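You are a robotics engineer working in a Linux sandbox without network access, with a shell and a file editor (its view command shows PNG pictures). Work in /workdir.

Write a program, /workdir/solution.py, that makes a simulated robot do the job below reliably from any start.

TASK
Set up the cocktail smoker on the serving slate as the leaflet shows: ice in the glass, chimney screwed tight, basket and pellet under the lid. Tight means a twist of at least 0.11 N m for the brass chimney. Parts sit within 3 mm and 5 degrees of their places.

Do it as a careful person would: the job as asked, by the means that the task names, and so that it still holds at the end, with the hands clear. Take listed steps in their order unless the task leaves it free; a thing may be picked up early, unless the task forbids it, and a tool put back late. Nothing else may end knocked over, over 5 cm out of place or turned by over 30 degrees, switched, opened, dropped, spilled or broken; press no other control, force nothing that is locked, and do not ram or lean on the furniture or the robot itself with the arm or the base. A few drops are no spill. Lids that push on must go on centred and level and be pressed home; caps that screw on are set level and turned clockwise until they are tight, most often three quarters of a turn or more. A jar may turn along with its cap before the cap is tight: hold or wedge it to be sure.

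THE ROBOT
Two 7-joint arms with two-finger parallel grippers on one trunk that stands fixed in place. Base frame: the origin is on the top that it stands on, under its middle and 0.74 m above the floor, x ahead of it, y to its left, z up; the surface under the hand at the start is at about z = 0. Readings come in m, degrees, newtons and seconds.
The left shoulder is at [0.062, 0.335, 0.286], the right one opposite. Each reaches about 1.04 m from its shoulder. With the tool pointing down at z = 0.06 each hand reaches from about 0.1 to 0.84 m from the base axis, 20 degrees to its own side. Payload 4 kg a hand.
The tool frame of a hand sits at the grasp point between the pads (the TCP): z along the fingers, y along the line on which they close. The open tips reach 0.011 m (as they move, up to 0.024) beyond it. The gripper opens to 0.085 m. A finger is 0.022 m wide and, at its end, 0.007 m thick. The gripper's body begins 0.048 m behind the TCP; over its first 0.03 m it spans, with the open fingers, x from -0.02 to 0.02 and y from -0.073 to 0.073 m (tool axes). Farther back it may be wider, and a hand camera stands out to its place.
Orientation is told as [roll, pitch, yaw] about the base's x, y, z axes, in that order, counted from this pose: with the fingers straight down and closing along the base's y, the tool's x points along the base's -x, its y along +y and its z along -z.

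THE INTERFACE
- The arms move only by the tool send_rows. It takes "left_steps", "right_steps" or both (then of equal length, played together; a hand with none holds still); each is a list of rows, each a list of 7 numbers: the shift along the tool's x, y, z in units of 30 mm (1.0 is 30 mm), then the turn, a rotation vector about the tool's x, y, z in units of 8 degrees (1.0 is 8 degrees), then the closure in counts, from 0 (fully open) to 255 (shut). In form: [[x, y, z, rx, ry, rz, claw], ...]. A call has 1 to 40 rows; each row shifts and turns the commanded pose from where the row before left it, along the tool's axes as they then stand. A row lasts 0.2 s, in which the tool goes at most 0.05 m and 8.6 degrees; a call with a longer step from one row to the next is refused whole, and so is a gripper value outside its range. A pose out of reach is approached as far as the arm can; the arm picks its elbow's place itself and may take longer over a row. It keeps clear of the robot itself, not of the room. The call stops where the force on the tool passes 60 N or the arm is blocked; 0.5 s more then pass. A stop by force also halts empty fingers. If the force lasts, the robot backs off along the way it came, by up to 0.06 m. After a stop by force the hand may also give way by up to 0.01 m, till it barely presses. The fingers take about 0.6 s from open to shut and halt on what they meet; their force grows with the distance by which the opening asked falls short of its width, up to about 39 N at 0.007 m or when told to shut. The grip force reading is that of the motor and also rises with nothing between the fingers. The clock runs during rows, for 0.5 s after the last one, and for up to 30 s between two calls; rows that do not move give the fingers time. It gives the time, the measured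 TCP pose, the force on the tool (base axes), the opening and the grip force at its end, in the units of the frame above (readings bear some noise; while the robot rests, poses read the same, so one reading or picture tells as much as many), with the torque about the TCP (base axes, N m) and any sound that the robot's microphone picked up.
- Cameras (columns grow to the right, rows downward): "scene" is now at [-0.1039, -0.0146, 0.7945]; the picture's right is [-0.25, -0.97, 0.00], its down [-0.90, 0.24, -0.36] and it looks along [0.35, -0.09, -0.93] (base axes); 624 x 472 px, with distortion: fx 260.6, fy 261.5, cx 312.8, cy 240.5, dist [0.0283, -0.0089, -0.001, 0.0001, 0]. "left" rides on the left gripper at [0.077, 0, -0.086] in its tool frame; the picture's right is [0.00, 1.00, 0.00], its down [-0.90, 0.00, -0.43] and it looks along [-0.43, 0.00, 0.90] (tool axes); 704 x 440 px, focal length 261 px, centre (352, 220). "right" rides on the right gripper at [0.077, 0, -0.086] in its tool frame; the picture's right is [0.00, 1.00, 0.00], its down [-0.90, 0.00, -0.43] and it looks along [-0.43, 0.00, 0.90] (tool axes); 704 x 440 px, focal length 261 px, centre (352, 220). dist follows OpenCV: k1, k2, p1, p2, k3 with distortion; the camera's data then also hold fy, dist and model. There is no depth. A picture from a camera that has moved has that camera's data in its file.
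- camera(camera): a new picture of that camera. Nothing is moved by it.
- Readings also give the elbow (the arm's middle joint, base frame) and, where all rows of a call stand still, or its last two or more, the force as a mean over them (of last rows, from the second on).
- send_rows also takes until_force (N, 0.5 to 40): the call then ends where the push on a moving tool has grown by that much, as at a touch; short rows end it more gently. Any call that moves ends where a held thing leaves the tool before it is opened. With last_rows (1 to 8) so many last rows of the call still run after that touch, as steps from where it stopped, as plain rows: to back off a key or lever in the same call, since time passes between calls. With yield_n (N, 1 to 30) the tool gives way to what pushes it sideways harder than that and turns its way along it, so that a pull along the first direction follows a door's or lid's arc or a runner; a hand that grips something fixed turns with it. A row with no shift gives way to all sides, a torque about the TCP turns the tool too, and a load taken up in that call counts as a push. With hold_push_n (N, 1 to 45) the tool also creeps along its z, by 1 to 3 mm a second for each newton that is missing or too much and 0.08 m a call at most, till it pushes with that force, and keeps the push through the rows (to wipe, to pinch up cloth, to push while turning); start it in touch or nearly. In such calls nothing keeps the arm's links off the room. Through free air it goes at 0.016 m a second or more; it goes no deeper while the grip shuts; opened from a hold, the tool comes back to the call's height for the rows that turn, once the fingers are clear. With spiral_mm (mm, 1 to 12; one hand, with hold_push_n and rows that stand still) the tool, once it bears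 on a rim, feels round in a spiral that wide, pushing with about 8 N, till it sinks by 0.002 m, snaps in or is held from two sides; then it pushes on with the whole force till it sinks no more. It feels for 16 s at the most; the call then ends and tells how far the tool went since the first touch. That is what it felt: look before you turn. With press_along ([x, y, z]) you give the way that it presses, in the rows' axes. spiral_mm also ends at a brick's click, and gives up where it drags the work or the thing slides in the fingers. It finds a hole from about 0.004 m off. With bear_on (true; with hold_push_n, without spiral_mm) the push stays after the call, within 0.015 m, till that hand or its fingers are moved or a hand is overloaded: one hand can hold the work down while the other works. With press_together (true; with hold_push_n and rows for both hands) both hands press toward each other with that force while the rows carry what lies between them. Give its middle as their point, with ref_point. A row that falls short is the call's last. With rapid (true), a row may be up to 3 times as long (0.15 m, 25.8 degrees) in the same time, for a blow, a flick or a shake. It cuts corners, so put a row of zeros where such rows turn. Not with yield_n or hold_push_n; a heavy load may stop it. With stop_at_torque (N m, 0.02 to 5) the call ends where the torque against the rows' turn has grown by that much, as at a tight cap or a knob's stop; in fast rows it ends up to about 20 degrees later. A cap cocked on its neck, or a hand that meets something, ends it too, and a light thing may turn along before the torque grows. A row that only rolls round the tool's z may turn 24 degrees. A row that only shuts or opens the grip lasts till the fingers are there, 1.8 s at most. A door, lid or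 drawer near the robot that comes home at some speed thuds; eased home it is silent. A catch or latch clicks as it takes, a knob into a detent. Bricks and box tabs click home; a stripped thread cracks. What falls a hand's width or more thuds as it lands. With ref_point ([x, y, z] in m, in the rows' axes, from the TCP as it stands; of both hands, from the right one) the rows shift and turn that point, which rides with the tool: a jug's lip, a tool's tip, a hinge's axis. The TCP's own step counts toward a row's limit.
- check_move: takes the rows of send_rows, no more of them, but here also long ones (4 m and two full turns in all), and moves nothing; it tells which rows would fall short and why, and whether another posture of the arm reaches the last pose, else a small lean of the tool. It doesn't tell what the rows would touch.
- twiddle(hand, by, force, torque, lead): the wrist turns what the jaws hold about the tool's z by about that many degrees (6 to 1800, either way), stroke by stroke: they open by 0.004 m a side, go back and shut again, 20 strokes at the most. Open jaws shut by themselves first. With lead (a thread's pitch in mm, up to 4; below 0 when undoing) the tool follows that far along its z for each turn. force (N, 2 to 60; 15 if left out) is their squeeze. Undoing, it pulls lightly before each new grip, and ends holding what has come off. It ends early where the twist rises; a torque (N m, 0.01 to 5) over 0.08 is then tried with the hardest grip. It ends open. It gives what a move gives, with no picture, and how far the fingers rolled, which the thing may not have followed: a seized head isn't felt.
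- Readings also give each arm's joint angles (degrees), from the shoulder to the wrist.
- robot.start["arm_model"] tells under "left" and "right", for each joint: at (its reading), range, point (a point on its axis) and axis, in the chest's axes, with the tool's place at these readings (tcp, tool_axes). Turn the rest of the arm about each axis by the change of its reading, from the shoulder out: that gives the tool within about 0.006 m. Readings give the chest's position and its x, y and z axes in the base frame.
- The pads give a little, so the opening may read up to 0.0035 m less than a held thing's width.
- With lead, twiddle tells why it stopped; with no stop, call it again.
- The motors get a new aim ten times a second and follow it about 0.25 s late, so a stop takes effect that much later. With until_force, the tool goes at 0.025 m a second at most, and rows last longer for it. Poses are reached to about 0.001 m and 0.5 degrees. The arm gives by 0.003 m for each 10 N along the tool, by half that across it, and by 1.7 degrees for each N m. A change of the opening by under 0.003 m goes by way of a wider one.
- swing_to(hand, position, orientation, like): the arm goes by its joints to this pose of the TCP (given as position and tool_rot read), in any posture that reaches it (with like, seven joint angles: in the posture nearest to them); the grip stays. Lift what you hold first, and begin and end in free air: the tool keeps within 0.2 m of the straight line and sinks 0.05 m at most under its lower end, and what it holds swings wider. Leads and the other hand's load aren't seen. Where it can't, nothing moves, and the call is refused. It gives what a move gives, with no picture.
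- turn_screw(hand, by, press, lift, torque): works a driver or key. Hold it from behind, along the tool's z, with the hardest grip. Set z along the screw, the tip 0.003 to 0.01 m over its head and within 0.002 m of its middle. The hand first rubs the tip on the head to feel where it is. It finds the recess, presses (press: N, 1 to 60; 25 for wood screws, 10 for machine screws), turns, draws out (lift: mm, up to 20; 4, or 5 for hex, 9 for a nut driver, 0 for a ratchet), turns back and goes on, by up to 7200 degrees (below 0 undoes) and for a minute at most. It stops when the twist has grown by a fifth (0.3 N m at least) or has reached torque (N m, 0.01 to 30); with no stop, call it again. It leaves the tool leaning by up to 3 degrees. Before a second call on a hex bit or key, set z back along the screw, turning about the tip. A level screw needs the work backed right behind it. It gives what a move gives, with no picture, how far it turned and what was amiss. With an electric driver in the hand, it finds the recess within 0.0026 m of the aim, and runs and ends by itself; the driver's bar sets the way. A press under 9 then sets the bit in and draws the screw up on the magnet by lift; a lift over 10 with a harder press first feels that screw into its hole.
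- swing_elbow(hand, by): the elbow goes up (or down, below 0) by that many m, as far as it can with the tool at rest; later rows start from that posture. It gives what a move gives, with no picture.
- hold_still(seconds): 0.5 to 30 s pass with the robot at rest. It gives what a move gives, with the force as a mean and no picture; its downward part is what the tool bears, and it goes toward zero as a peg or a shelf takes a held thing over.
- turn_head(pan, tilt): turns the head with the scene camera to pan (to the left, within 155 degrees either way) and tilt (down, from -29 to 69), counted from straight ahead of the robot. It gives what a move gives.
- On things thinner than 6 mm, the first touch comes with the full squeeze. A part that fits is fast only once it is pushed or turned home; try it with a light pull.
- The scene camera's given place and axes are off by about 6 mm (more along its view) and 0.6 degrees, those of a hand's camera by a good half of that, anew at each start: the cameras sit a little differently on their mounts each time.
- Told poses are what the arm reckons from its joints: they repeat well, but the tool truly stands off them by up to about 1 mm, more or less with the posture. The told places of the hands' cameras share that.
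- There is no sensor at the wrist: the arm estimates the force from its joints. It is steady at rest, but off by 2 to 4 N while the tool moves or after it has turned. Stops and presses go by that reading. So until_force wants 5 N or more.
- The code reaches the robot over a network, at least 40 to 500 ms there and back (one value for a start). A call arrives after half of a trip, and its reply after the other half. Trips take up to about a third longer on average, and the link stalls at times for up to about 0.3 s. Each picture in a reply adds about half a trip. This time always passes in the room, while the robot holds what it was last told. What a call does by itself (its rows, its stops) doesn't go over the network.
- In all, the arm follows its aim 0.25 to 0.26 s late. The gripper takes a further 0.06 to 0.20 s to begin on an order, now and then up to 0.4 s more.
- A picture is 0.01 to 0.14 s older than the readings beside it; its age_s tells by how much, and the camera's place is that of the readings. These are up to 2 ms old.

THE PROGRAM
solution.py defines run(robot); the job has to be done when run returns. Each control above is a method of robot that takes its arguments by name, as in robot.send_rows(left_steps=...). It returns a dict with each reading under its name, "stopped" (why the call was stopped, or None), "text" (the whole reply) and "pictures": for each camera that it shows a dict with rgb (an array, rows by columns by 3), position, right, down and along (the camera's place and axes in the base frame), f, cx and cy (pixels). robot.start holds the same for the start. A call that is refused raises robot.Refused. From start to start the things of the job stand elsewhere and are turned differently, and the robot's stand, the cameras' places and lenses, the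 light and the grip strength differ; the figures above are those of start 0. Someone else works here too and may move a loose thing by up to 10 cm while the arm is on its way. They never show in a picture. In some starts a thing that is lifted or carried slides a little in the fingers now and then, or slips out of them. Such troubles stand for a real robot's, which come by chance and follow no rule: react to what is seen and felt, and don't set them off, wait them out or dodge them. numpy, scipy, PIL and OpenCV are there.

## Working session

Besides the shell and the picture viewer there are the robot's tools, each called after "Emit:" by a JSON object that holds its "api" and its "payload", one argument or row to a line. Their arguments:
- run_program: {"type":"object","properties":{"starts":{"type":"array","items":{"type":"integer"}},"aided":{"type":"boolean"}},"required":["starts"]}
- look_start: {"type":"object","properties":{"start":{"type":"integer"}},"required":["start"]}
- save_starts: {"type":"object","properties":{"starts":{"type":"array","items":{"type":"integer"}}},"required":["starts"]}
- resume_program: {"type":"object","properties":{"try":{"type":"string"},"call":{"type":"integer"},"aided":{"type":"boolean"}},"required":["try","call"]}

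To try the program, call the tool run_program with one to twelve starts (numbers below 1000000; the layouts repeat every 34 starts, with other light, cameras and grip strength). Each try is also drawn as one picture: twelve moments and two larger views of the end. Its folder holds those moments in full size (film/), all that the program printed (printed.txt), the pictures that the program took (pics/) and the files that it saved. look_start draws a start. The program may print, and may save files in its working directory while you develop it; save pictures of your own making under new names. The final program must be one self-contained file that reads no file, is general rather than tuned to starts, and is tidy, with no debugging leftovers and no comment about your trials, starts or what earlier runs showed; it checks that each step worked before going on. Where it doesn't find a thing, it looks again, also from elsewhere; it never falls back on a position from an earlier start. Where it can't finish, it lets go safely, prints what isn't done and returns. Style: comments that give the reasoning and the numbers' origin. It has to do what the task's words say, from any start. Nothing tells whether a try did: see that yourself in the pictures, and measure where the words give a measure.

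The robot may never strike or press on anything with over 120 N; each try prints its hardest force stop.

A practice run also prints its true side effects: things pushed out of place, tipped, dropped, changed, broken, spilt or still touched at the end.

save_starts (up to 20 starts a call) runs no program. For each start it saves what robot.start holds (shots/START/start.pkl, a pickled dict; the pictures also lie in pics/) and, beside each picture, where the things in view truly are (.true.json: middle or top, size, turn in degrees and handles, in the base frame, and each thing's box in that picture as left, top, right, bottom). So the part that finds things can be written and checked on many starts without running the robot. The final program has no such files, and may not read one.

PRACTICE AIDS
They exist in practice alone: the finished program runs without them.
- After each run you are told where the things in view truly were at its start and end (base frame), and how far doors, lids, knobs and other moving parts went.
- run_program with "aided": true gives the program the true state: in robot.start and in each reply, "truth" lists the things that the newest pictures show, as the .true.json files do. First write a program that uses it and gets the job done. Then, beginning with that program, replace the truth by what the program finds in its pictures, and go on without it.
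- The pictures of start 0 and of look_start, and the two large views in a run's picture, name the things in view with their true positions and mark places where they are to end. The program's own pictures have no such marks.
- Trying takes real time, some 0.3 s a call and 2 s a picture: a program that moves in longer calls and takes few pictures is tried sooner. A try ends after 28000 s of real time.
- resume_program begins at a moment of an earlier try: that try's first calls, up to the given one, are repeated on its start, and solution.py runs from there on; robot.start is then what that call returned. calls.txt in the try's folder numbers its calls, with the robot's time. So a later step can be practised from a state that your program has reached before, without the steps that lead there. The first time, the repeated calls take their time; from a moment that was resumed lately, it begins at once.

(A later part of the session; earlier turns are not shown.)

```bash
cd /workdir; cat src/f_job.py | sed -n 1,260p
```

```text
# ---------------------------------------------------------------------------------------------
# The job.
# ---------------------------------------------------------------------------------------------

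# (x, y, yaw) of each hand, from which the cameras see all of the table that the hands reach.
LOOKOUTS = {"right": ((0.33, -0.47, 100), (0.50, -0.32, 180), (0.48, -0.05, 180), (0.27, -0.08, 270),
                      (0.24, -0.10, 180)),
            "left": ((0.50, 0.17, 180), (0.30, 0.15, 240), (0.22, 0.08, 180), (0.20, -0.15, 90))}
LANDMARKS = (SLATE, TOP, SEAL, LID, CHIMNEY)    # plain enough to be found by raw cameras
KIT = (*LANDMARKS, DISH, TORCH, PELLET, BASKET, GLASS, ICE)
SURE = 0.3              # a part that is there matches by 0.4 to 0.8
CENTRED = 0.0015        # half of what the task allows; the other half is for the cameras
ROUND_CHIMNEY = 0.05    # an opening that leaves 6 mm on each side of the chimney
MOVES_A_PART = 20       # two to five do for a part, and up to five more mend each fall


class Job:
    def __init__(self, robot):
        self.arms = [Arm(robot, "right"), Arm(robot, "left")]
        self.arm = self.arms[0]     # the one at work; the other is parked
        self.room = Room()
        self.done = []
        self.held, self.hold, self.pick = None, None, None    # the part in hand, how, and from where
        self.tried = {part: [] for part in KIT}      # the grips that were used on each part
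        self.refuted = {part: [] for part in KIT}    # the places at which it turned out not to be
        self.close = []             # the last close views
        self.nudges = {ICE: 3, CHIMNEY: 3}    # how often each may still be pushed to the middle
        self.surveys = 0
        self.calibrated = self.tight = False

    # Getting about -------------------------------------------------------------------------

    def way(self, arm, goal, floor):
        balls = loaded_balls(arm.opening, self.held, self.hold) if self.held else hand_balls(arm.opening)
        ways = self.room.ways(arm, goal, balls, floor)
        return next((way for way in ways if arm.can_follow(thinned(way, 20))), ways[0])

    def travel(self, goal):
        arm, width = self.arm, self.arm.opening
        if self.held:
            # Low, so that the part has not far to fall should it slip.
            arm.move(*self.way(arm, goal, 0))
            self.check_hold(width)
        else:
            # On a long way the hand keeps above all loose parts, in case one has been moved.
            arm.move(*self.way(arm, goal, 0.15 * (np.linalg.norm((goal - arm.pose)[:2]) > 0.08)), pace=0.045)

    def withdraw(self, arm):
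        """Takes the empty hand up and round to the front of its shoulder, with the elbow up."""
        pose = arm.pose
        out = (pose[:3] - arm.shoulder) * [1, 1, 0]
        spot = arm.shoulder + unit(out) * np.clip(np.linalg.norm(out), 0.25, 0.55)
        goal = arm.upright([*spot[:2], ALOFT], np.clip(arm.winding(pose), -150, 150))
        if pose[2] < 0.25:
            arm.reach_for(*self.way(arm, goal, 0.2), pace=0.045)
        else:
            arm.reach_for(raised(pose, ALOFT - pose[2]))
        arm.swing(arm.front)

    def park(self, arm):
        """The arms don't know of each other's hands, so the idle one waits out at its side."""
        if not arm.parked:
            self.withdraw(arm)
            arm.swing(arm.rest)
            arm.parked = True

    def use(self, arm):
        self.park(self.arms[arm is self.arms[0]])
        self.arm = arm
        if arm.parked:
            arm.swing(arm.front)
            arm.parked = False
        elif abs(arm.read("joint angles")[2]) > 30:    # the elbow has drifted to one side
            self.withdraw(arm)

    def shortlists(self, arms, planner, changeover):
        """Puts to work, in turn, the arms that have options, and gives them with these."""
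        lists = {arm: cheapest(planner(arm), 20) for arm in arms}
        for _, arm in cheapest((lists[arm][0][0] + changeover * arm.parked, arm) for arm in arms if lists[arm]):
            self.use(arm)
            yield arm, lists[arm]

    # Looking -------------------------------------------------------------------------------

    def survey(self):
        """Looks over the whole table, each time from somewhat different places."""
        aside = np.array([0.03 * np.sin(2.4 * self.surveys), 0, 0, 35 * np.sin(1.1 * self.surveys), 0])
        self.surveys += 1
        views = []
        for arm in sorted(self.arms, key=lambda arm: arm.parked):
            self.use(arm)
            for x, y, yaw in LOOKOUTS[arm.side]:
                arm.reach_for(arm.unwound(aside + [x, y, 0.33, yaw, 0]), pace=0.045)
                views.append(arm.look())
        if not self.calibrated:
            self.chart(views, LANDMARKS)
            self.calibrate(list(views))
        self.chart(views, KIT)

    def chart(self, views, parts):
        sweep = Sweep(views, (-0.1, -0.6), (0.7, 0.4))
        at = {part: self.room.at[part] for part in (SLATE, *self.done) if self.done}
        for part in parts:
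            if part not in at:
                fallen = bool(self.tried[part] or self.refuted[part])
                quality, place = sweep.find(part, at, fallen, self.refuted[part])
                if quality > (0.45 if part in FLOORS else 0.2) * self.calibrated:
                    at[part] = place
        columns = [circle(radius + 0.015, 0)[:, :3] + foot for foot, _, radius in COLUMNS]
        self.room.at = at
        self.room.clutter = sweep.clutter(columns + [carry(place, part.points) for part, place in at.items()])
        if SLATE not in at:
            self.calibrated = False
            raise Setback("the serving slate is not in sight")

    def calibrate(self, views):
        """Finds how each camera sits: seen with the wrist turned three ways, the parts must agree."""
        for arm in sorted(self.arms, key=lambda arm: arm.parked):
            self.use(arm)
            out = (self.room.at[SLATE][:3, 3] - arm.shoulder) * [1, 1, 0]
            spot = arm.shoulder + unit(out) * np.clip(np.linalg.norm(out), 0.33, 0.6)
            for winding in (-110, 0, 110):
                self.travel(self.room.cleared(arm.upright([*spot[:2], 0.17], winding)))
                views.append(arm.look())
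        leeways = {part: leeway(10, 0.1, 0.05, 5) for part in self.room.at}
        things = fit(views, self.room.at, leeways, (6, 6, 5, 4, 3, 2), self.arms)
        # The arms' reckonings differ by a millimetre or two, so each ends on its own views.
        for arm in self.arms:
            fit([view for view in views if view.arm is arm], things, leeways, FINE, [arm])
        self.calibrated = True

    def look(self):
        view = self.arm.look()
        for part in STEPS:
            if part in self.room.at and part not in self.done and is_gone(view, self.room.at, part):
                self.refuted[part].append(self.room.at.pop(part))
                raise Setback(f"the {part.name} is not where it was")
        return view

    def look_closely(self, point, arms, overhead):
        """Two views of the point, a quarter turn apart if that can be."""
        for arm, options in self.shortlists(arms, lambda arm: self.room.vantages(arm, point, overhead), 3):
            self.close = []
            for apart, weight in ((0, 0.002), (90, 0.025)):
                here = arm.pose
                ranked = cheapest((cost + weight * abs(abs(pose[3] - here[3]) - apart), pose) for cost, pose in options)
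                for _, pose in ranked[:25]:
                    if arm.can_follow(arm.arc(here, pose)):
                        self.travel(pose)
                        self.close.append(self.look())
                        break
            if self.close:
                return
        raise Setback("neither hand can come close")

    def inspect(self, part, lead, arms):
        """Looks closely at the lead, and tells whether the part is there."""
        heights, middle = carry(lead, part.points)[:, 2], carry(lead, part.middle) * [1, 1, 0]
        seated = self.is_over_seat(part, lead)
        in_glass = seated and part is ICE
        self.look_closely(middle + UP * heights.max(), arms, overhead=in_glass)
        if seated:
            under = dict.fromkeys((SLATE, STEPS[part]), leeway(0.5, 0.3, 0.1, 0.3))
            self.room.at = fit(self.close, {**self.room.at, part: lead}, under, FINE)
        # On a flat floor, a part's height and tilt are known.
        loose = leeway(3, 1, 0.5, 10) if seated and not in_glass else leeway(3, 0.05, 0.3, 10)
        quality, place = best_fit(self.close, self.room.at, part, [lead], loose)
        if seated and quality < 1.3 * SURE:
            quality, place = best_fit(self.close, self.room.at, part, [lead, *askew(part, self.target(part))], loose)
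        elif not seated and (self.tried[part] or quality < SURE):
            floor = frame(middle + UP * heights.min())
            quality, place = best_fit(self.close, self.room.at, part, [lead] + [floor @ lie for lie in lies(part, True)])
        if quality > SURE:
            self.room.at[part] = place
        return quality > SURE

    def find(self, part):
        leads = [self.room.at[part]] if part in self.room.at else []
        if not leads or self.tried[part] and not self.is_over_seat(part, leads[0]):
            leads.append(self.target(part))    # it may have slipped into its place
        for lead in leads:
            if self.inspect(part, lead, self.arms):
                return
            self.refuted[part].append(lead)
        raise Setback(f"the {part.name} is not found")

    # Where the parts belong ------------------------------------------------------------------

    def target(self, part):
        support = STEPS[part]
        x, y, _ = carry(self.room.at[support], [RECESSES.get(part, 0), 0, support.height])
        if part in (BASKET, PELLET, LID):
            # These have 1.3 to 2.6 mm of play, which keeps errors from adding up through the stack.
            x, y = ([x, y] + self.target(GLASS)[:2, 3]) / 2
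        z = part.seat + THREAD * (part is CHIMNEY)
        # The leaflet has the torch's nozzle across the slate, and the ice square to it.
        return standing(x, y, z, bearing(self.room.at[SLATE][:, 0]) + 90)

    def is_over_seat(self, part, place):
        off = (place - self.target(part))[:3, 3]
        return np.hypot(*off[:2]) < 0.015 and off[2] > -0.01

    def is_home(self, part):
        """Within the task's 3 mm and 5 degrees, less what the cameras may be off by."""
        place, target = self.room.at[part], self.target(part)
        off = carry(place, part.middle) - carry(target, part.middle)
        turned = abs(wrap(bearing(place[:, 0]) - bearing(target[:, 0]))) * (part is TORCH)
        if part is ICE:
            return self.is_over_seat(part, place)
        return np.hypot(*off[:2]) < 0.0025 and -0.01 < off[2] < 0.003 and max(tilt(place), turned) < 4

    def to_axis(self, part):
        """The level shift that would bring the part over the middle of the glass's recess."""
        return (self.target(GLASS) - self.room.at[part])[:3, 3] * [1, 1, 0]

    # Handling ------------------------------------------------------------------------------

    def choose(self, part, planner, cornered=False):
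        """The best (pick, put) that an arm can follow; that arm is then at work."""
        def untried(arm):
            for cost, pick, put in planner(arm):
                cost += 0.5 * sum(arm is other and abs(wrap(pick[3] - yaw)) < 20 for other, yaw in self.tried[part])
                yield cost, arm.unwound(pick), arm.unwound(put)

        for arm, options in self.shortlists(self.arms, untried, 0.3):
            for _, pick, put in options[:80]:
                out, over = drawn_back(pick) if cornered else raised(pick, 0.04), raised(put, 0.05)
                if arm.can_follow([*arm.arc(arm.pose, backed(pick, 0.04)), pick, out, *arm.arc(out, over), put]):
                    return pick, put
        raise Cornered(f"neither hand can get at the {part.name}")

    def is_laden(self):
        if self.held:
            self.arm.grip(0)    # fingers that have just lost their part are still on their way
        return self.held is not None and self.arm.opening > 0.005

    def check_hold(self, width):
        if abs(self.arm.opening - width) > 0.004:
            raise Setback(f"the {self.held.name} is not held as it should be")

    def take(self, part, pick, width, cornered=False):
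        arm, room = self.arm, self.room
        before = room.at[part]
        arm.grip(width + SPARE)
        self.travel(clear_of(part, before, pick))
        # A last look, for the part may have been moved meanwhile.
        views = [view for view in self.close if view.arm is arm] + [self.look()]
        things = fit(views, room.at, {part: leeway(2, 0.3, 0.2, 5)})
        if match(views[-1:], things, part) < 0.7 * SURE:
            raise Setback(f"the {part.name} is not where it was")
        change = things[part] @ np.linalg.inv(before)
        pick = np.array([*carry(change, pick[:3]), pick[3] + bearing(change[:, 0]), pick[4]])
        self.tried[part].append((arm, pick[3]))
        arm.move(pick, pace=0.005, until_force=10)
        arm.grip(0)
        self.held, self.hold, self.pick = part, np.linalg.inv(arm.frame) @ things[part], pick
        del room.at[part]
        self.check_hold(width)
```

```bash
cd /workdir; cat src/f_job.py | sed -n 261,481p
```

```text
        # The fingers have drawn it to their middle; the picture tells the rest.
        view = arm.look()
        aside = carry(np.linalg.inv(view.tool) @ things[part], part.middle)[1]
        expected = frame(-aside * view.tool[:3, 1]) @ things[part]
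        loose = leeway(0.5, 0.05, 0.1 + 2 * (tilt(expected) > 4), 3)
        self.hold = np.linalg.inv(view.tool) @ fit([view], {**room.at, part: expected}, {part: loose}, FINE)[part]
        depth = part.rim - part.seat if self.is_over_seat(part, expected) else 0.01
        arm.move(drawn_back(pick) if cornered else raised(pick, depth + 0.015), pace=0.01)
        self.check_hold(width)

    def watch(self):
        """A view past the held part, which also tells how far it has slid down in the fingers."""
        view = self.arm.look()
        guesses = [frame(-slid * UP) @ view.tool @ self.hold for slid in (0, 0.003, 0.006, 0.009)]
        _, place = best_fit([view], {}, self.held, guesses, leeway(0.05, 2, 0.3, 5), FINE)
        change = step_between(guesses[0], place)
        if np.linalg.norm(change[:3]) > 0.001 or np.linalg.norm(change[3:]) > 0.03:
            self.hold = np.linalg.inv(view.tool) @ place
        view.cover(carry(view.tool @ self.hold, self.held.points))
        return view

    def pose_for(self, yaw):
        """The tool pose, at about that yaw, in which the held part stands upright in its place."""
        target = self.target(self.held)
        pose = np.array([0, 0, 0, yaw, -lean(frame(0, FINGERS_DOWN) @ self.hold, 0)])
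        if self.held.period:
            pose[3] += wrap(bearing(target[:, 0]) - bearing((tool_frame(pose) @ self.hold)[:, 0]), self.held.period)
        return shifted(pose, (target - tool_frame(pose) @ self.hold)[:3, 3])

    def let_go(self, spare=0.008):
        arm, part, place = self.arm, self.held, self.arm.frame @ self.hold
        arm.grip(arm.opening + spare)
        self.room.at[part], self.held = place, None
        arm.reach_for(clear_of(part, place, arm.pose), pace=0.01)
        self.open_up()

    def open_up(self):
        self.arm.reach_for(self.room.cleared(self.arm.pose))
        self.arm.grip(FULL_OPENING)

    def set_down(self, height):
        """Lowers the part till it touches, which it should with the tool at that height."""
        self.arm.reach_for(raised(self.arm.pose, height - 0.006 - self.arm.pose[2]), pace=0.002, until_force=6)
        self.let_go(SPARE)

    def stand_up(self, part):
        pick, put = self.choose(part, lambda arm: self.room.rightings(arm, part))
        self.take(part, pick, part.waist[1])
        self.travel(raised(put, 0.025))
        self.set_down(put[2])

    def draw_out(self, part):
        pick, put = self.choose(part, lambda arm: self.room.removals(arm, part), cornered=True)
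        self.take(part, pick, part.grip[1], cornered=True)
        self.travel(raised(put, 0.025))
        self.set_down(put[2])

    def put_in(self, part):
        pick, put = self.choose(part, lambda arm: self.room.transfers(arm, part, self.target(part)))
        arm, room, support, depth = self.arm, self.room, STEPS[part], part.rim - part.seat
        self.take(part, pick, part.grip[1])
        # First the camera, not the part, comes over the place: so it sees it whole and square on.
        over = raised(self.pose_for(put[3]), depth + 0.018)
        halts = [shifted(over, turn("z", put[3]) @ [by, 0, 0]) for by in (0.07, 0.035, -0.04)]
        self.travel(min(halts, key=lambda halt: room.stance_cost(arm, halt, arm.opening, rise=0.02) > 4))
        views = [self.watch()]
        for _ in range(3):
            self.travel(raised(self.pose_for(put[3]), depth + 0.012))
            views.append(self.watch())
            things = fit(views, room.at, dict.fromkeys((SLATE, support), leeway(2, 1, 0.2, 1)))
            if match(views, things, support) < 0.7 * SURE:
                self.done = [other for other in self.done if other is not support]
                raise Setback(f"the {support.name} is not where it was")
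            room.at = things
            # The fingers don't fit into the glass: they let the ice go with their tips just inside.
            put = raised(self.pose_for(put[3]), (depth - part.grip[0] - 0.003) * (part is ICE))
            arm.reach_for(raised(self.pose_for(put[3]), depth + 0.004), raised(put, -0.005 * (part is not ICE)),
                          pace=0.002, until_force=6)
            self.check_hold(part.grip[1])
            if arm.pose[2] - put[2] > 0.0025:    # it has caught on the rim
                arm.roll(0, hold_push_n=6, spiral_mm=3)
                self.check_hold(part.grip[1])
            if arm.pose[2] - put[2] < 0.004:
                self.let_go(0.005 if part is ICE else 0.008)
                room.at[part] = self.target(part)
                return
        raise Setback(f"the {part.name} does not go in")

    def centre_ice(self):
        """The fingers cannot grip the ice in the glass; shut, they slide it by its top."""
        arm, place, by = self.arm, self.room.at[ICE], self.to_axis(ICE)
        point = place[:3, 3] + UP * (ICE.height + tip_reach(0))
        poses = [arm.upright(point, winding) for winding in range(-120, 121, 30)]
        pose = min(poses, key=lambda pose: self.room.stance_cost(arm, pose, 0, (ICE, GLASS)))
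        arm.grip(0)
        self.travel(raised(pose, 0.05))
        arm.reach_for(raised(pose, -0.005), pace=0.002, until_force=6)
        if abs(arm.pose[2] - pose[2]) < 0.005:
            arm.reach_for(shifted(arm.pose, by), hold_push_n=6)
            self.room.at[ICE] = frame(by) @ place
        arm.reach_for(raised(arm.pose, 0.05), pace=0.01)
        self.open_up()

    def come_over_chimney(self):
        """Gives the pose from which the hand can grip the chimney and turn it by half a turn."""
        options = []
        for arm, middle in product(self.arms, (0, 35, -35, 70, -70)):
            point = grip_pose(CHIMNEY, self.room.at[CHIMNEY], 0, 0)[:3]
            cost = max(self.room.stance_cost(arm, arm.upright(point, middle + by), ROUND_CHIMNEY, (CHIMNEY, TOP))
                       for by in range(-90, 91, 30))
            options.append((min(cost, 50) + 2 * arm.parked, middle, arm))
        _, middle, arm = cheapest(options)[0]
        if arm is not self.arm and not self.inspect(CHIMNEY, self.room.at[CHIMNEY], [arm]):
            raise Setback("the brass chimney is not found")
        pose = arm.upright(grip_pose(CHIMNEY, self.target(CHIMNEY), 0, 0)[:3], middle + 90)
        arm.grip(ROUND_CHIMNEY)
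        self.travel(raised(pose, 0.03))
        return pose

    def grip_chimney(self, pose):
        self.arm.move(pose, pace=0.01)
        self.arm.grip(0)
        if abs(self.arm.opening - CHIMNEY.grip[1]) > 0.004:
            raise Setback("the brass chimney is not between the fingers")

    def screw(self, half_turns):
        """Turns the chimney home in strokes. Pushing down on it wedges the top on its seal, which
        then slips only at twice the twist that is asked for, and so spares the thread."""
        pose, arm, gripping, free = self.come_over_chimney(), self.arm, [], []
        # The seal holds 0.015 N m for each newton of push; over 15 N a weak grip slides down.
        # The last strokes are short, to feel it come tight.
        for by, push in [(180, 10)] * half_turns + [(20, 15)] * 8:
            self.grip_chimney(pose)
            arm.roll(by, pause=3, hold_push_n=push)
            twist = arm.read("moment")[2]
            arm.grip(ROUND_CHIMNEY, back=0.006)    # the arm has given way by about that much
            if by < 180:    # the reading's zero depends on how far the wrist is turned
                gripping.append(twist)
                free.append(arm.read("moment")[2])
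            # A mean of three readings is off by about 0.05 N m: so much is added to the task's 0.11.
            self.tight = len(gripping) >= 3 and np.mean(gripping[-3:]) - np.mean(free) > 0.16
            if self.tight:
                break
            arm.roll(-by)
        arm.reach_for(raised(arm.pose, 0.03), pace=0.01)
        self.room.at[CHIMNEY] = standing(0, 0, -THREAD) @ self.target(CHIMNEY)
        self.open_up()

    def centre_top(self):
        """Screwing shoves the top about within its play. It is eased back by its chimney."""
        pose, arm, by = self.come_over_chimney(), self.arm, self.to_axis(CHIMNEY)
        self.grip_chimney(pose)
        arm.reach_for(raised(arm.pose, 0.002), raised(shifted(arm.pose, by), 0.002),
                      raised(shifted(arm.pose, by), -0.002), pace=0.001)
        arm.grip(ROUND_CHIMNEY)
        arm.reach_for(raised(arm.pose, 0.03), pace=0.01)
        for part in (TOP, CHIMNEY):
            self.room.at[part] = frame(by) @ self.room.at[part]
        self.open_up()

    # The whole -----------------------------------------------------------------------------

    def advance(self, part):
        """Sees how the part stands, and makes the one move that it needs next."""
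        self.find(part)
        place = self.room.at[part]
        if tilt(place) > 30:
            self.stand_up(part)
        elif not self.is_home(part):
            try:
                self.put_in(part)
            except Cornered:
                self.draw_out(part)
        elif part is CHIMNEY and place[2, 3] > part.seat + THREAD / 2:
            self.screw(half_turns=6)    # its thread takes three turns
        elif part is CHIMNEY and not self.tight:
            self.screw(half_turns=1)
        elif self.nudges.get(part) and np.linalg.norm(self.to_axis(part)) > CENTRED:
            self.nudges[part] -= 1
            self.centre_ice() if part is ICE else self.centre_top()
        else:
            self.done.append(part)

    def recover(self):
        """Puts back what is in the hand, and takes the hand clear."""
        arm = self.arm
        if self.is_laden():
            with suppress(Setback):    # where the way back is barred, the part goes down on the spot
                self.travel(raised(self.pick, 0.025))
        if self.is_laden():
            self.set_down(self.pick[2])
        elif arm.pose[2] < 0.25:
            self.held = None
            arm.grip(arm.opening + 0.008)
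            arm.reach_for(backed(arm.pose, 0.04), raised(backed(arm.pose, 0.04), 0.06), pace=0.02)
        self.withdraw(arm)
        arm.grip(FULL_OPENING)


def run(robot):
    job = Job(robot)
    moves, lost = dict.fromkeys(STEPS, 0), True
    while (part := next((part for part in STEPS if part not in job.done), None)) and moves[part] < MOVES_A_PART:
        moves[part] += 1
        try:
            if lost:
                job.recover()
                job.survey()
                lost = False
            job.advance(part)
        except (Setback, robot.Refused) as setback:
            print(f"{part.name}: {setback}; looking again")
            lost = True
    try:
        if lost:
            job.recover()
        job.park(job.arm)
    except (Setback, robot.Refused) as setback:
        print(f"The {job.arm.side} hand could not be taken clear: {setback}")
    undone = [part.name for part in STEPS if part not in job.done]
    print("Not done: " + ", ".join(undone) if undone else "The smoker is set up.")
```

```bash
cd /workdir; cat src/d_arm.py src/e_room.py
```

```text
# ---------------------------------------------------------------------------------------------
# The arms. A tool pose is [x, y, z, yaw, pitch]: the closing line always stays level, so the
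# pads lie flat on an upright part however far the hand leans.
# ---------------------------------------------------------------------------------------------

FINGERS_DOWN = np.diag([-1.0, 1.0, -1.0])
FULL_OPENING = 0.0853
ROW_SHIFT, ROW_TURN = 0.030, 8.0                     # the units of a row
UPPER_ARM, FOREARM, HAND = 0.4208, 0.3144, 0.3095    # from arm_model; HAND is wrist to TCP
# Shoulder to wrist with the elbow bent by 141 and by 22 degrees, inside its range of 145 to 2.
NEAREST, FARTHEST = 0.265, 0.722
ALOFT = 0.35    # a swing may sink by 0.05, and the leaflets stand 0.27 high


def tool_frame(pose):
    return frame(pose[:3], turn("yz", [pose[4], pose[3]]) @ FINGERS_DOWN)


def shifted(pose, by):
    return pose + [*by, 0.0, 0.0]


def raised(pose, by):
    return shifted(pose, by * UP)


def backed(pose, by):
    return shifted(pose, -by * tool_frame(pose)[:3, 2])


def tip_reach(opening):
    """How far the tips stand beyond the TCP: they swing on links of 57 mm."""
    return np.sqrt(0.057 ** 2 - (opening / 2 - 0.0052) ** 2) - 0.0325


def hand_balls(opening):
    """The hand, its camera and the wrist as balls [x, y, z, radius] in the tool's frame."""
    tip, half = tip_reach(opening), opening / 2
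    knuckle = np.array([half + 0.024, tip - 0.050])
    hinge = np.array([0.052 + 0.14 * opening, -0.070])
    finger = [(x, half + 0.0035, tip - 0.003, 0.004) for x in (-0.008, 0.0, 0.008)]
    for x in (-0.006, 0.006):
        finger += [(x, half + 0.007, tip - back, 0.007) for back in (0.013, 0.023, 0.033)]
        finger += [(x * 1.4, half + 0.010, tip - 0.046, 0.011)]
        finger += [(x, *(knuckle + (hinge - knuckle) * k), 0.011) for k in (0, 0.33, 0.67, 1)]
    finger += [(0.077, 0.015, -0.095, 0.022), (0.055, 0.025, -0.155, 0.025)]
    trunk = [(0, 0, z, 0.039) for z in (-0.085, -0.11, -0.135)] + [(0.05, 0, -0.105, 0.025)]
    trunk += [(0, 0, z, 0.046) for z in np.arange(-0.17, -0.33, -0.03)]
    return np.vstack([finger, np.array(finger) * [1, -1, 1, 1], trunk])


def hand_blocks(opening):
    """What the hand hides of its own camera's picture, as corners of boxes in the tool's frame."""
    tip, half = tip_reach(opening), opening / 2
    blocks = [product((-0.02, 0.02), (-0.045, 0.045), (-0.052, -0.07))]
    for side in (1, -1):
        blocks.append(product((-0.0115, 0.0115), (side * half, side * (half + 0.015)), (tip, tip - 0.045)))
        blocks.append(product((-0.018, 0.018), (side * half, side * (half + 0.045)), (tip - 0.038, -0.075)))
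    return np.array([list(block) for block in blocks])


class Arm:
    def __init__(self, robot, side):
        self.robot, self.side = robot, side
        self.sense = 1.0 if side == "right" else -1.0    # the arms are mirrored
        self.shoulder = np.array([0.06, -0.33 * self.sense, 0.286])
        self.front = np.array([0.36, -0.42 * self.sense, ALOFT, 180.0, 0.0])
        self.rest = np.array([0.22, -0.88 * self.sense, ALOFT, 180 - 75 * self.sense, 0.0])
        self.claw, self.parked = 0.0, False
        self.mount = np.eye(4)    # how the camera truly sits, against its told place
        # The readings are off by a constant from the camera's place, in which all is measured.
        self.bias, self.looks = np.zeros(6), 0
        self.note(robot.start)

    def note(self, reply):
        self.reply = reply
        self.opening = float(self.read("grip_width"))
        read = frame(self.read("position"), turn("xyz", self.read("tool_rot")) @ FINGERS_DOWN)
        self.frame = nudged(read, self.bias)

    def read(self, name):
        return np.array(self.reply[f"{self.side}_{name}"])

    def look(self):
        view = View(self, self.robot.camera(camera=self.side)["pictures"][self.side])
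        self.looks += 1
        self.bias += step_between(self.frame, view.tool) / self.looks
        self.frame = view.tool
        return view

    @property
    def pose(self):
        """The present pose; its yaw is counted on through the wrist's range, not wrapped."""
        _, pitch, yaw = Rotation.from_matrix(self.frame[:3, :3] @ FINGERS_DOWN).as_euler("xyz", degrees=True)
        pose = np.array([*self.frame[:3, 3], yaw, pitch])
        wound = self.middle_yaw(pose) + self.sense * self.read("joint angles")[6]
        pose[3] = wound + wrap(yaw - wound)
        return pose

    def wrist(self, pose):
        return backed(pose, HAND)[:3] - self.shoulder

    def middle_yaw(self, pose):
        """The yaw with the last joint in the middle of its range: camera away from the arm."""
        return bearing(self.wrist(pose)) + 180.0

    def winding(self, pose):
        return wrap(pose[3] - self.middle_yaw(pose))

    def unwound(self, pose):
        """The same pose with the yaw that lies within the wrist's range."""
        return np.array([*pose[:3], self.middle_yaw(pose) + self.winding(pose), pose[4]])

    def upright(self, point, winding):
        return np.array([*point, bearing(point - self.shoulder) + 180.0 + winding, 0.0])

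    def arc(self, start, goal):
        """Poses on to the goal by which the wrist keeps its distance round the shoulder."""
        (x0, y0, _), (x1, y1, _) = self.wrist(start), self.wrist(goal)
        poses = np.linspace(start, goal, 5)
        for pose, radius in zip(poses, np.linspace(np.hypot(x0, y0), np.hypot(x1, y1), 5)):
            out = self.wrist(pose)[:2]
            pose[:2] += radius * unit(out) - out
        return poses[1:]

    def shortfall(self, pose, rises):
        """By how much the pose is out of reach after each rise; below 0, the room to spare."""
        x, y, z = self.wrist(pose)
        span = np.hypot(np.hypot(x, y), z + np.asarray(rises))
        # Right over the shoulder the arm would have to spin round.
        return np.maximum(np.maximum(NEAREST - span, span - FARTHEST), 0.17 - np.hypot(x, y))

    def posture(self, pose):
        """With the elbow straight up: the arm's heading, the upper arm's bow and the elbow's bend."""
        wrist = self.wrist(pose)
        span = np.linalg.norm(wrist)
        elbow = np.arccos((span ** 2 - UPPER_ARM ** 2 - FOREARM ** 2) / (2 * UPPER_ARM * FOREARM))
        rise = np.arccos((span ** 2 + UPPER_ARM ** 2 - FOREARM ** 2) / (2 * UPPER_ARM * span))
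        return bearing(wrist), np.degrees(np.arccos(wrist[2] / span) - rise), np.degrees(elbow)

    def wrist_bend(self, pose):
        heading, bow, elbow = self.posture(pose)
        return tilt(turn("yz", [bow + elbow, heading]).T @ tool_frame(pose)[:3, :3])

    def send(self, rows, **options):
        rows = np.array(rows, float).tolist()
        for first in range(0, len(rows), 40):
            self.note(self.robot.send_rows(**{f"{self.side}_steps": rows[first:first + 40]}, **options))
            if self.reply["stopped"]:
                break
        return self.reply["stopped"]

    def rows(self, poses):
        frames = [self.frame, *map(tool_frame, poses)]
        steps = [step_between(np.eye(4), np.linalg.inv(a) @ b) for a, b in zip(frames, frames[1:])]
        return np.array([[*step[:3] / ROW_SHIFT, *np.degrees(step[3:]) / ROW_TURN, self.claw] for step in steps])

    def can_follow(self, poses):
        """The robot's own verdict, which also knows how far it keeps from itself."""
        return "fall short" not in self.robot.check_move(**{f"{self.side}_steps": self.rows(poses).tolist()})["text"]

    def reach_for(self, *poses, pace=0.03, **options):
        """Straight lines through the poses, by at most pace in a row, as far as it gets."""
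        path = [self.pose]
        for pose in poses:
            change = pose - path[-1]
            rows = max(np.linalg.norm(change[:3]) / pace, np.hypot(*change[3:]) / 7.5, 1)
            path += list(np.linspace(path[-1], pose, int(np.ceil(rows)) + 1)[1:])
        return self.send(self.rows(path[1:]), **options)

    def move(self, *poses, **options):
        """Goes through the poses, and makes up what a quick move ends off by."""
        for path, within in ((poses, 0.003), (poses[-1:], 0.01)):
            stopped = self.reach_for(*path, **options)
            miss = np.linalg.norm(step_between(self.frame, tool_frame(poses[-1])) * [1, 1, 1, 0.1, 0.1, 0.1])
            if stopped or miss > 0.03:
                break
            if miss < within:
                return
        raise Setback(stopped or f"the {self.side} hand stopped {1000 * miss:.0f} mm short")

    def grip(self, opening, back=0.0):
        self.claw = float(np.clip(255 * (1 - opening / FULL_OPENING), 0, 255))
        self.send([[0, 0, -back / ROW_SHIFT, 0, 0, 0, self.claw]] * (back > 0) + [[0, 0, 0, 0, 0, 0, self.claw]])

    def roll(self, by, pause=0, **options):
        """Turns the hand clockwise, seen from the wrist, after so many rows at rest."""
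        rows = max(int(np.ceil(abs(by) / 15)), 5)
        still, turning = ([0, 0, 0, 0, 0, angle / ROW_TURN, self.claw] for angle in (0, by / rows))
        self.send([still] * pause + [turning] * rows, **options)

    def swing(self, pose):
        """Goes by the joints to a fingers-down pose, with the elbow straight up."""
        heading, bow, elbow = self.posture(pose)
        joints = [self.sense * heading, bow, 0, elbow, 0, 180 - bow - elbow, self.sense * self.winding(pose)]
        self.note(self.robot.swing_to(hand=self.side, position=pose[:3].tolist(), like=np.array(joints).tolist(),
                                      orientation=[0.0, 0.0, float(wrap(pose[3]))]))
        if np.linalg.norm(self.pose[:3] - pose[:3]) > 0.02:
            raise Setback(f"the {self.side} arm did not swing round")


# ---------------------------------------------------------------------------------------------
# What is where, and ways for the hands among it. Choices are made by cost: about 1 for what is
# merely awkward, 10 and more for what would touch something.
# ---------------------------------------------------------------------------------------------

# The robot's own columns as (foot, head, radius): the head's stand and pole, the arms' bases.
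COLUMNS = (((0, 0, 0), (0, 0, 0.03), 0.056), ((-0.09, 0, 0.08), (0.045, 0, 0.08), 0.038),
           ((0.015, 0, 0.12), (-0.2, 0, 0.7), 0.028),
           ((0.06, 0.33, 0), (0.06, 0.33, 0.18), 0.047), ((0.06, 0.33, 0.26), (0.06, 0.33, 0.6), 0.07),
           ((0.06, -0.33, 0), (0.06, -0.33, 0.18), 0.047), ((0.06, -0.33, 0.26), (0.06, -0.33, 0.6), 0.07))
LEANS = (0, 5, -5, 10, -10, 15, -15, 20, -20, 25, -25, 30, -30)
# Beyond these pitches the camera, or the wrist, would come down on the table.
LOWEST_PITCH, HIGHEST_PITCH = -40, 65
SPARE = 0.016    # fingers come in 8 mm wide of a part: several times what the cameras are off by


def cheapest(options, limit=np.inf):
    return sorted((option for option in options if option[0] < limit), key=lambda option: option[0])


def grip_yaws(part, place):
    """The ice is held by two faces, the torch across its head, clear of nozzle and trigger."""
    return bearing(place[:, 0]) + np.arange(0, 360, min(part.period, 180) or 15)


def grip_pose(part, place, yaw, pitch):
    """The tool pose that holds the upright part; a leaning finger's corner needs more height."""
    height, width = part.grip
    tips = carry(place, UP * (height + 0.008 * abs(np.sin(np.radians(pitch)))))
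    return backed(np.array([*tips, yaw, pitch]), tip_reach(width))


def waist_pose(part, place, yaw, pitch):
    """The tool pose that holds the fallen part, with the pads' middles as near its waist as
    its floor allows."""
    height, width = part.waist
    pose = backed(np.array([*carry(place, UP * height), yaw, pitch]), tip_reach(width) - 0.011)
    balls = carry_balls(tool_frame(pose), hand_balls(width))
    sunk = carry(place, part.points)[:, 2].min() - np.min(balls[:, 2] - balls[:, 3])
    return raised(pose, max(sunk + 0.002, 0))


def clear_of(part, place, pose):
    """The pose, drawn back along the fingers till their tips are 15 mm short of the part."""
    nearest = carry(np.linalg.inv(tool_frame(pose)) @ place, part.points)[:, 2].min()
    return backed(pose, tip_reach(part.grip[1]) - nearest + 0.015)


def drawn_back(pick):
    """The way out of a corner: just off the table, toward the side that the hand leans to."""
    return raised(shifted(pick, -0.1 * tool_frame(pick)[:3, 2] * [1, 1, 0]), 0.01)


def loaded_balls(opening, part, hold):
    """The hand with the part that it holds."""
    points = carry(hold, thinned(part.points, 150))
    return np.vstack([hand_balls(opening), np.column_stack([points, np.zeros(len(points))])])


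class Room:
    def __init__(self):
        self.at = {}    # the place of each part
        # The distance from points to all else that stands about.
        self.clutter = lambda points: np.ones(len(points))

    def gaps(self, balls, without=()):
        """The gap between each ball and its surroundings, the table apart."""
        shape, balls = balls.shape[:-1], balls.reshape(-1, 4)
        points = balls[:, :3]
        gaps = [self.clutter(points) - balls[:, 3]]
        for foot, head, radius in COLUMNS:
            along = np.subtract(head, foot)
            share = np.clip((points - foot) @ along / (along @ along), 0, 1)
            gaps.append(np.linalg.norm(points - foot - share[:, None] * along, axis=1) - radius - balls[:, 3])
        gaps += [part.gaps(place, balls) for part, place in self.at.items() if part not in without]
        return np.min(gaps, axis=0).reshape(shape)

    def cleared(self, pose):
        """The pose, raised till the open hand has 15 mm all round."""
        rises = np.arange(0, 0.2, 0.01)
        balls = carry_balls(tool_frame(pose), hand_balls(FULL_OPENING)) + rises[:, None, None] * [*UP, 0]
        return raised(pose, rises[np.argmax(np.minimum(self.gaps(balls).min(axis=1), 0.015) - 0.01 * rises)])

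    def stance_cost(self, arm, pose, opening, without=(), rise=0.06):
        """How poor a pose it is to come to along the fingers, and to rise from by that much."""
        shortfall = max(*arm.shortfall(pose, [0, rise]), arm.shortfall(backed(pose, min(rise, 0.04)), 0))
        winding = abs(arm.winding(pose))
        if shortfall > 0 or winding > 165:
            return np.inf
        tool = tool_frame(pose)
        shifts = np.minimum([0, 0.02, 0.04, 0.07, rise, 0.02, 0.04], rise)[:, None] * ([UP] * 5 + [-tool[:3, 2]] * 2)
        balls = carry_balls(tool, hand_balls(min(opening, FULL_OPENING))) + np.pad(shifts, ((0, 0), (0, 1)))[:, None]
        gap, bend = self.gaps(balls, without).min(), arm.wrist_bend(pose)
        # The wrist bends by 117 degrees at most, and when nearly straight it has to spin.
        return (100 * max(0.02 - gap, 0) + 1500 * max(0.005 - gap, 0) + max(bend - 112, 30 - bend, 0) / 4
                + 20 * max(shortfall + 0.02, 0) + 0.6 * (winding / 150) ** 2 + abs(pose[4]) / 20)

    def vantages(self, arm, point, overhead):
        """(cost, pose) from which the arm's camera sees the point closely: aslant, with the
        fingers pointing at it, or from overhead."""
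        for pitch, yaw, distance in product((0, 15, -15, 30), range(0, 360, 30), (0.05, 0.09, 0.14)):
            aim = point + overhead * turn("z", yaw)[:, 0] * CAMERA_ON_TOOL[0, 3]
            pose = arm.unwound(backed(np.array([*aim, yaw, pitch]), distance))
            yield self.stance_cost(arm, pose, FULL_OPENING, rise=0.02) + 15 * distance, pose

    def transfers(self, arm, part, target):
        """(cost, pose to pick, pose to put) for taking the upright part to the target."""
        source, width = self.at[part], part.grip[1]
        yaws, twist = grip_yaws(part, source), bearing(target[:, 0]) - bearing(source[:, 0])
        for pitch in LEANS:
            puts = [grip_pose(part, target, yaw + twist, pitch) for yaw in yaws]
            costs = [self.stance_cost(arm, put, width + 0.008, (part, STEPS[part])) for put in puts]
            for i, yaw in enumerate(yaws):
                pick, j = grip_pose(part, source, yaw, pitch), i if part is TORCH else np.argmin(costs)
                if costs[j] < np.inf:
                    yield costs[j] + self.stance_cost(arm, pick, width + SPARE, (part,), 0.11), pick, puts[j]

    def yards(self, arm, part):
        """(cost, x, y, yaw) of free spots at which the hand has room to lean both ways."""
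        here = carry(self.at[part], part.middle)
        for x, y in [here[:2], *product(np.arange(0.12, 0.55, 0.06), np.arange(-0.42, 0.3, 0.06))]:
            if self.gaps(np.array([[x, y, 0.01, part.reach]]), (part,))[0] > 0.02:
                for yaw in range(0, 360, 30):
                    cost = max(self.stance_cost(arm, np.array([x, y, 0.02, yaw, pitch]), part.waist[1] + SPARE, (part,))
                               for pitch in (LOWEST_PITCH, 15, HIGHEST_PITCH))
                    yield cost + 4 * np.hypot(x - here[0], y - here[1]), x, y, yaw

    def to_yards(self, arm, part, picks):
        """(cost, pose to pick, pose to put) from (cost, pose to pick, pitch to end with)."""
        yards = cheapest(self.yards(arm, part))[:12:3]
        for (cost, pick, end), (more, x, y, yaw) in product(cheapest(picks), yards):
            put, hold = np.array([x, y, 0, yaw, end]), np.linalg.inv(tool_frame(pick)) @ self.at[part]
            yield cost + more, pick, raised(put, -carry(tool_frame(put) @ hold, part.points)[:, 2].min())

    def removals(self, arm, part):
        """(cost, pose to pick, pose to put) for drawing the upright part out of a corner: the
        hand leans as far as it must, and hardly lifts it."""
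        place, picks = self.at[part], []
        for yaw, pitch in product(grip_yaws(part, place), range(LOWEST_PITCH, HIGHEST_PITCH, 10)):
            pick = grip_pose(part, place, yaw, pitch)
            cost = max(self.stance_cost(arm, pose, part.grip[1] + SPARE, (part,), rise)
                       for pose, rise in ((pick, 0.005), (drawn_back(pick), 0.06)))
            picks.append((cost, pick, pitch))
        return self.to_yards(arm, part, picks)

    def rightings(self, arm, part):
        """(cost, pose to pick, pose to put) for standing the fallen part up by leaning the hand.
        What is upside down goes onto its side first, or just past its edge if it is flat.
        Where the hand has no room to lean, the part is only taken to where it has."""
        place, width = self.at[part], part.waist[1]
        inverted = tilt(place) > 160
        swing = 90 if inverted and len(part.tumbles) > 1 else min(tilt(place), HIGHEST_PITCH - LOWEST_PITCH)
        picks = []
        for yaw in bearing(place[:, 2]) + np.arange(0, 360, 30 if inverted else 180):
            turns = [(pitch, pitch) for pitch in LEANS]
            for low in np.unique(np.linspace(LOWEST_PITCH, HIGHEST_PITCH - swing, 4)):
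                both = [(low, low + swing), (low + swing, low)]
                turns += both if inverted else [both[int(lean(place, yaw) > 0)]]
            for pitch, end in turns:
                pick = waist_pose(part, place, yaw, pitch)
                balls = carry_balls(tool_frame(pick), hand_balls(min(width + SPARE, FULL_OPENING)))
                if part.gaps(place, balls).min() > 0.002:
                    picks.append((self.stance_cost(arm, pick, width + SPARE, (part,)) + 7 * (end == pitch), pick, end))
        return self.to_yards(arm, part, picks)

    def ways(self, arm, goal, balls, floor):
        """Lists of poses that lead to the goal, best first: each in one hump, no higher than is
        needed for a gap of 25 mm."""
        start = arm.pose
        change = goal - start
        count = 3 + int(max(np.linalg.norm(change[:2]) / 0.02, np.hypot(*change[3:]) / 10))
        shares = np.linspace(0, 1, count)[:, None]
        levels = max(floor, min(start[2], goal[2])) + np.arange(0, 0.33, 0.015)
        ways = []
        for bulge in (0, 0.06, -0.06, 0.12, -0.12, 0.18, -0.18):
            path = (start + shares * change) * [1, 1, 0, 1, 1]
            path[:, :3] += bulge * np.sin(np.pi * shares) * unit(np.cross(UP, change[:3]))
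            swept = np.array([carry_balls(tool_frame(pose), balls) for pose in path])
            swept = swept[:, None] + levels[:, None, None] * [*UP, 0]
            gaps = np.minimum(self.gaps(swept), swept[..., 2] - swept[..., 3]).min(axis=2)
            costs = levels + 20 * np.maximum(0.025 - gaps, 0) + 300 * np.maximum(0.008 - gaps, 0)
            costs += [100 * np.maximum(arm.shortfall(pose, levels), 0) for pose in path]
            needed = ndimage.maximum_filter1d(costs.argmin(axis=1), 3)
            needed = np.minimum(np.maximum.accumulate(needed), np.maximum.accumulate(needed[::-1])[::-1])
            # Where the goal is the lower end, the hand sinks no faster than evenly.
            path[:, 2] = np.maximum(levels[needed], start[2] + min(change[2], 0) * shares[:, 0])
            costs = costs[np.arange(count), needed]
            ways.append((costs.mean() + 0.2 * costs.max() + 0.3 * abs(bulge), np.vstack([path, goal])))
        return [way for _, way in cheapest(ways)]
```

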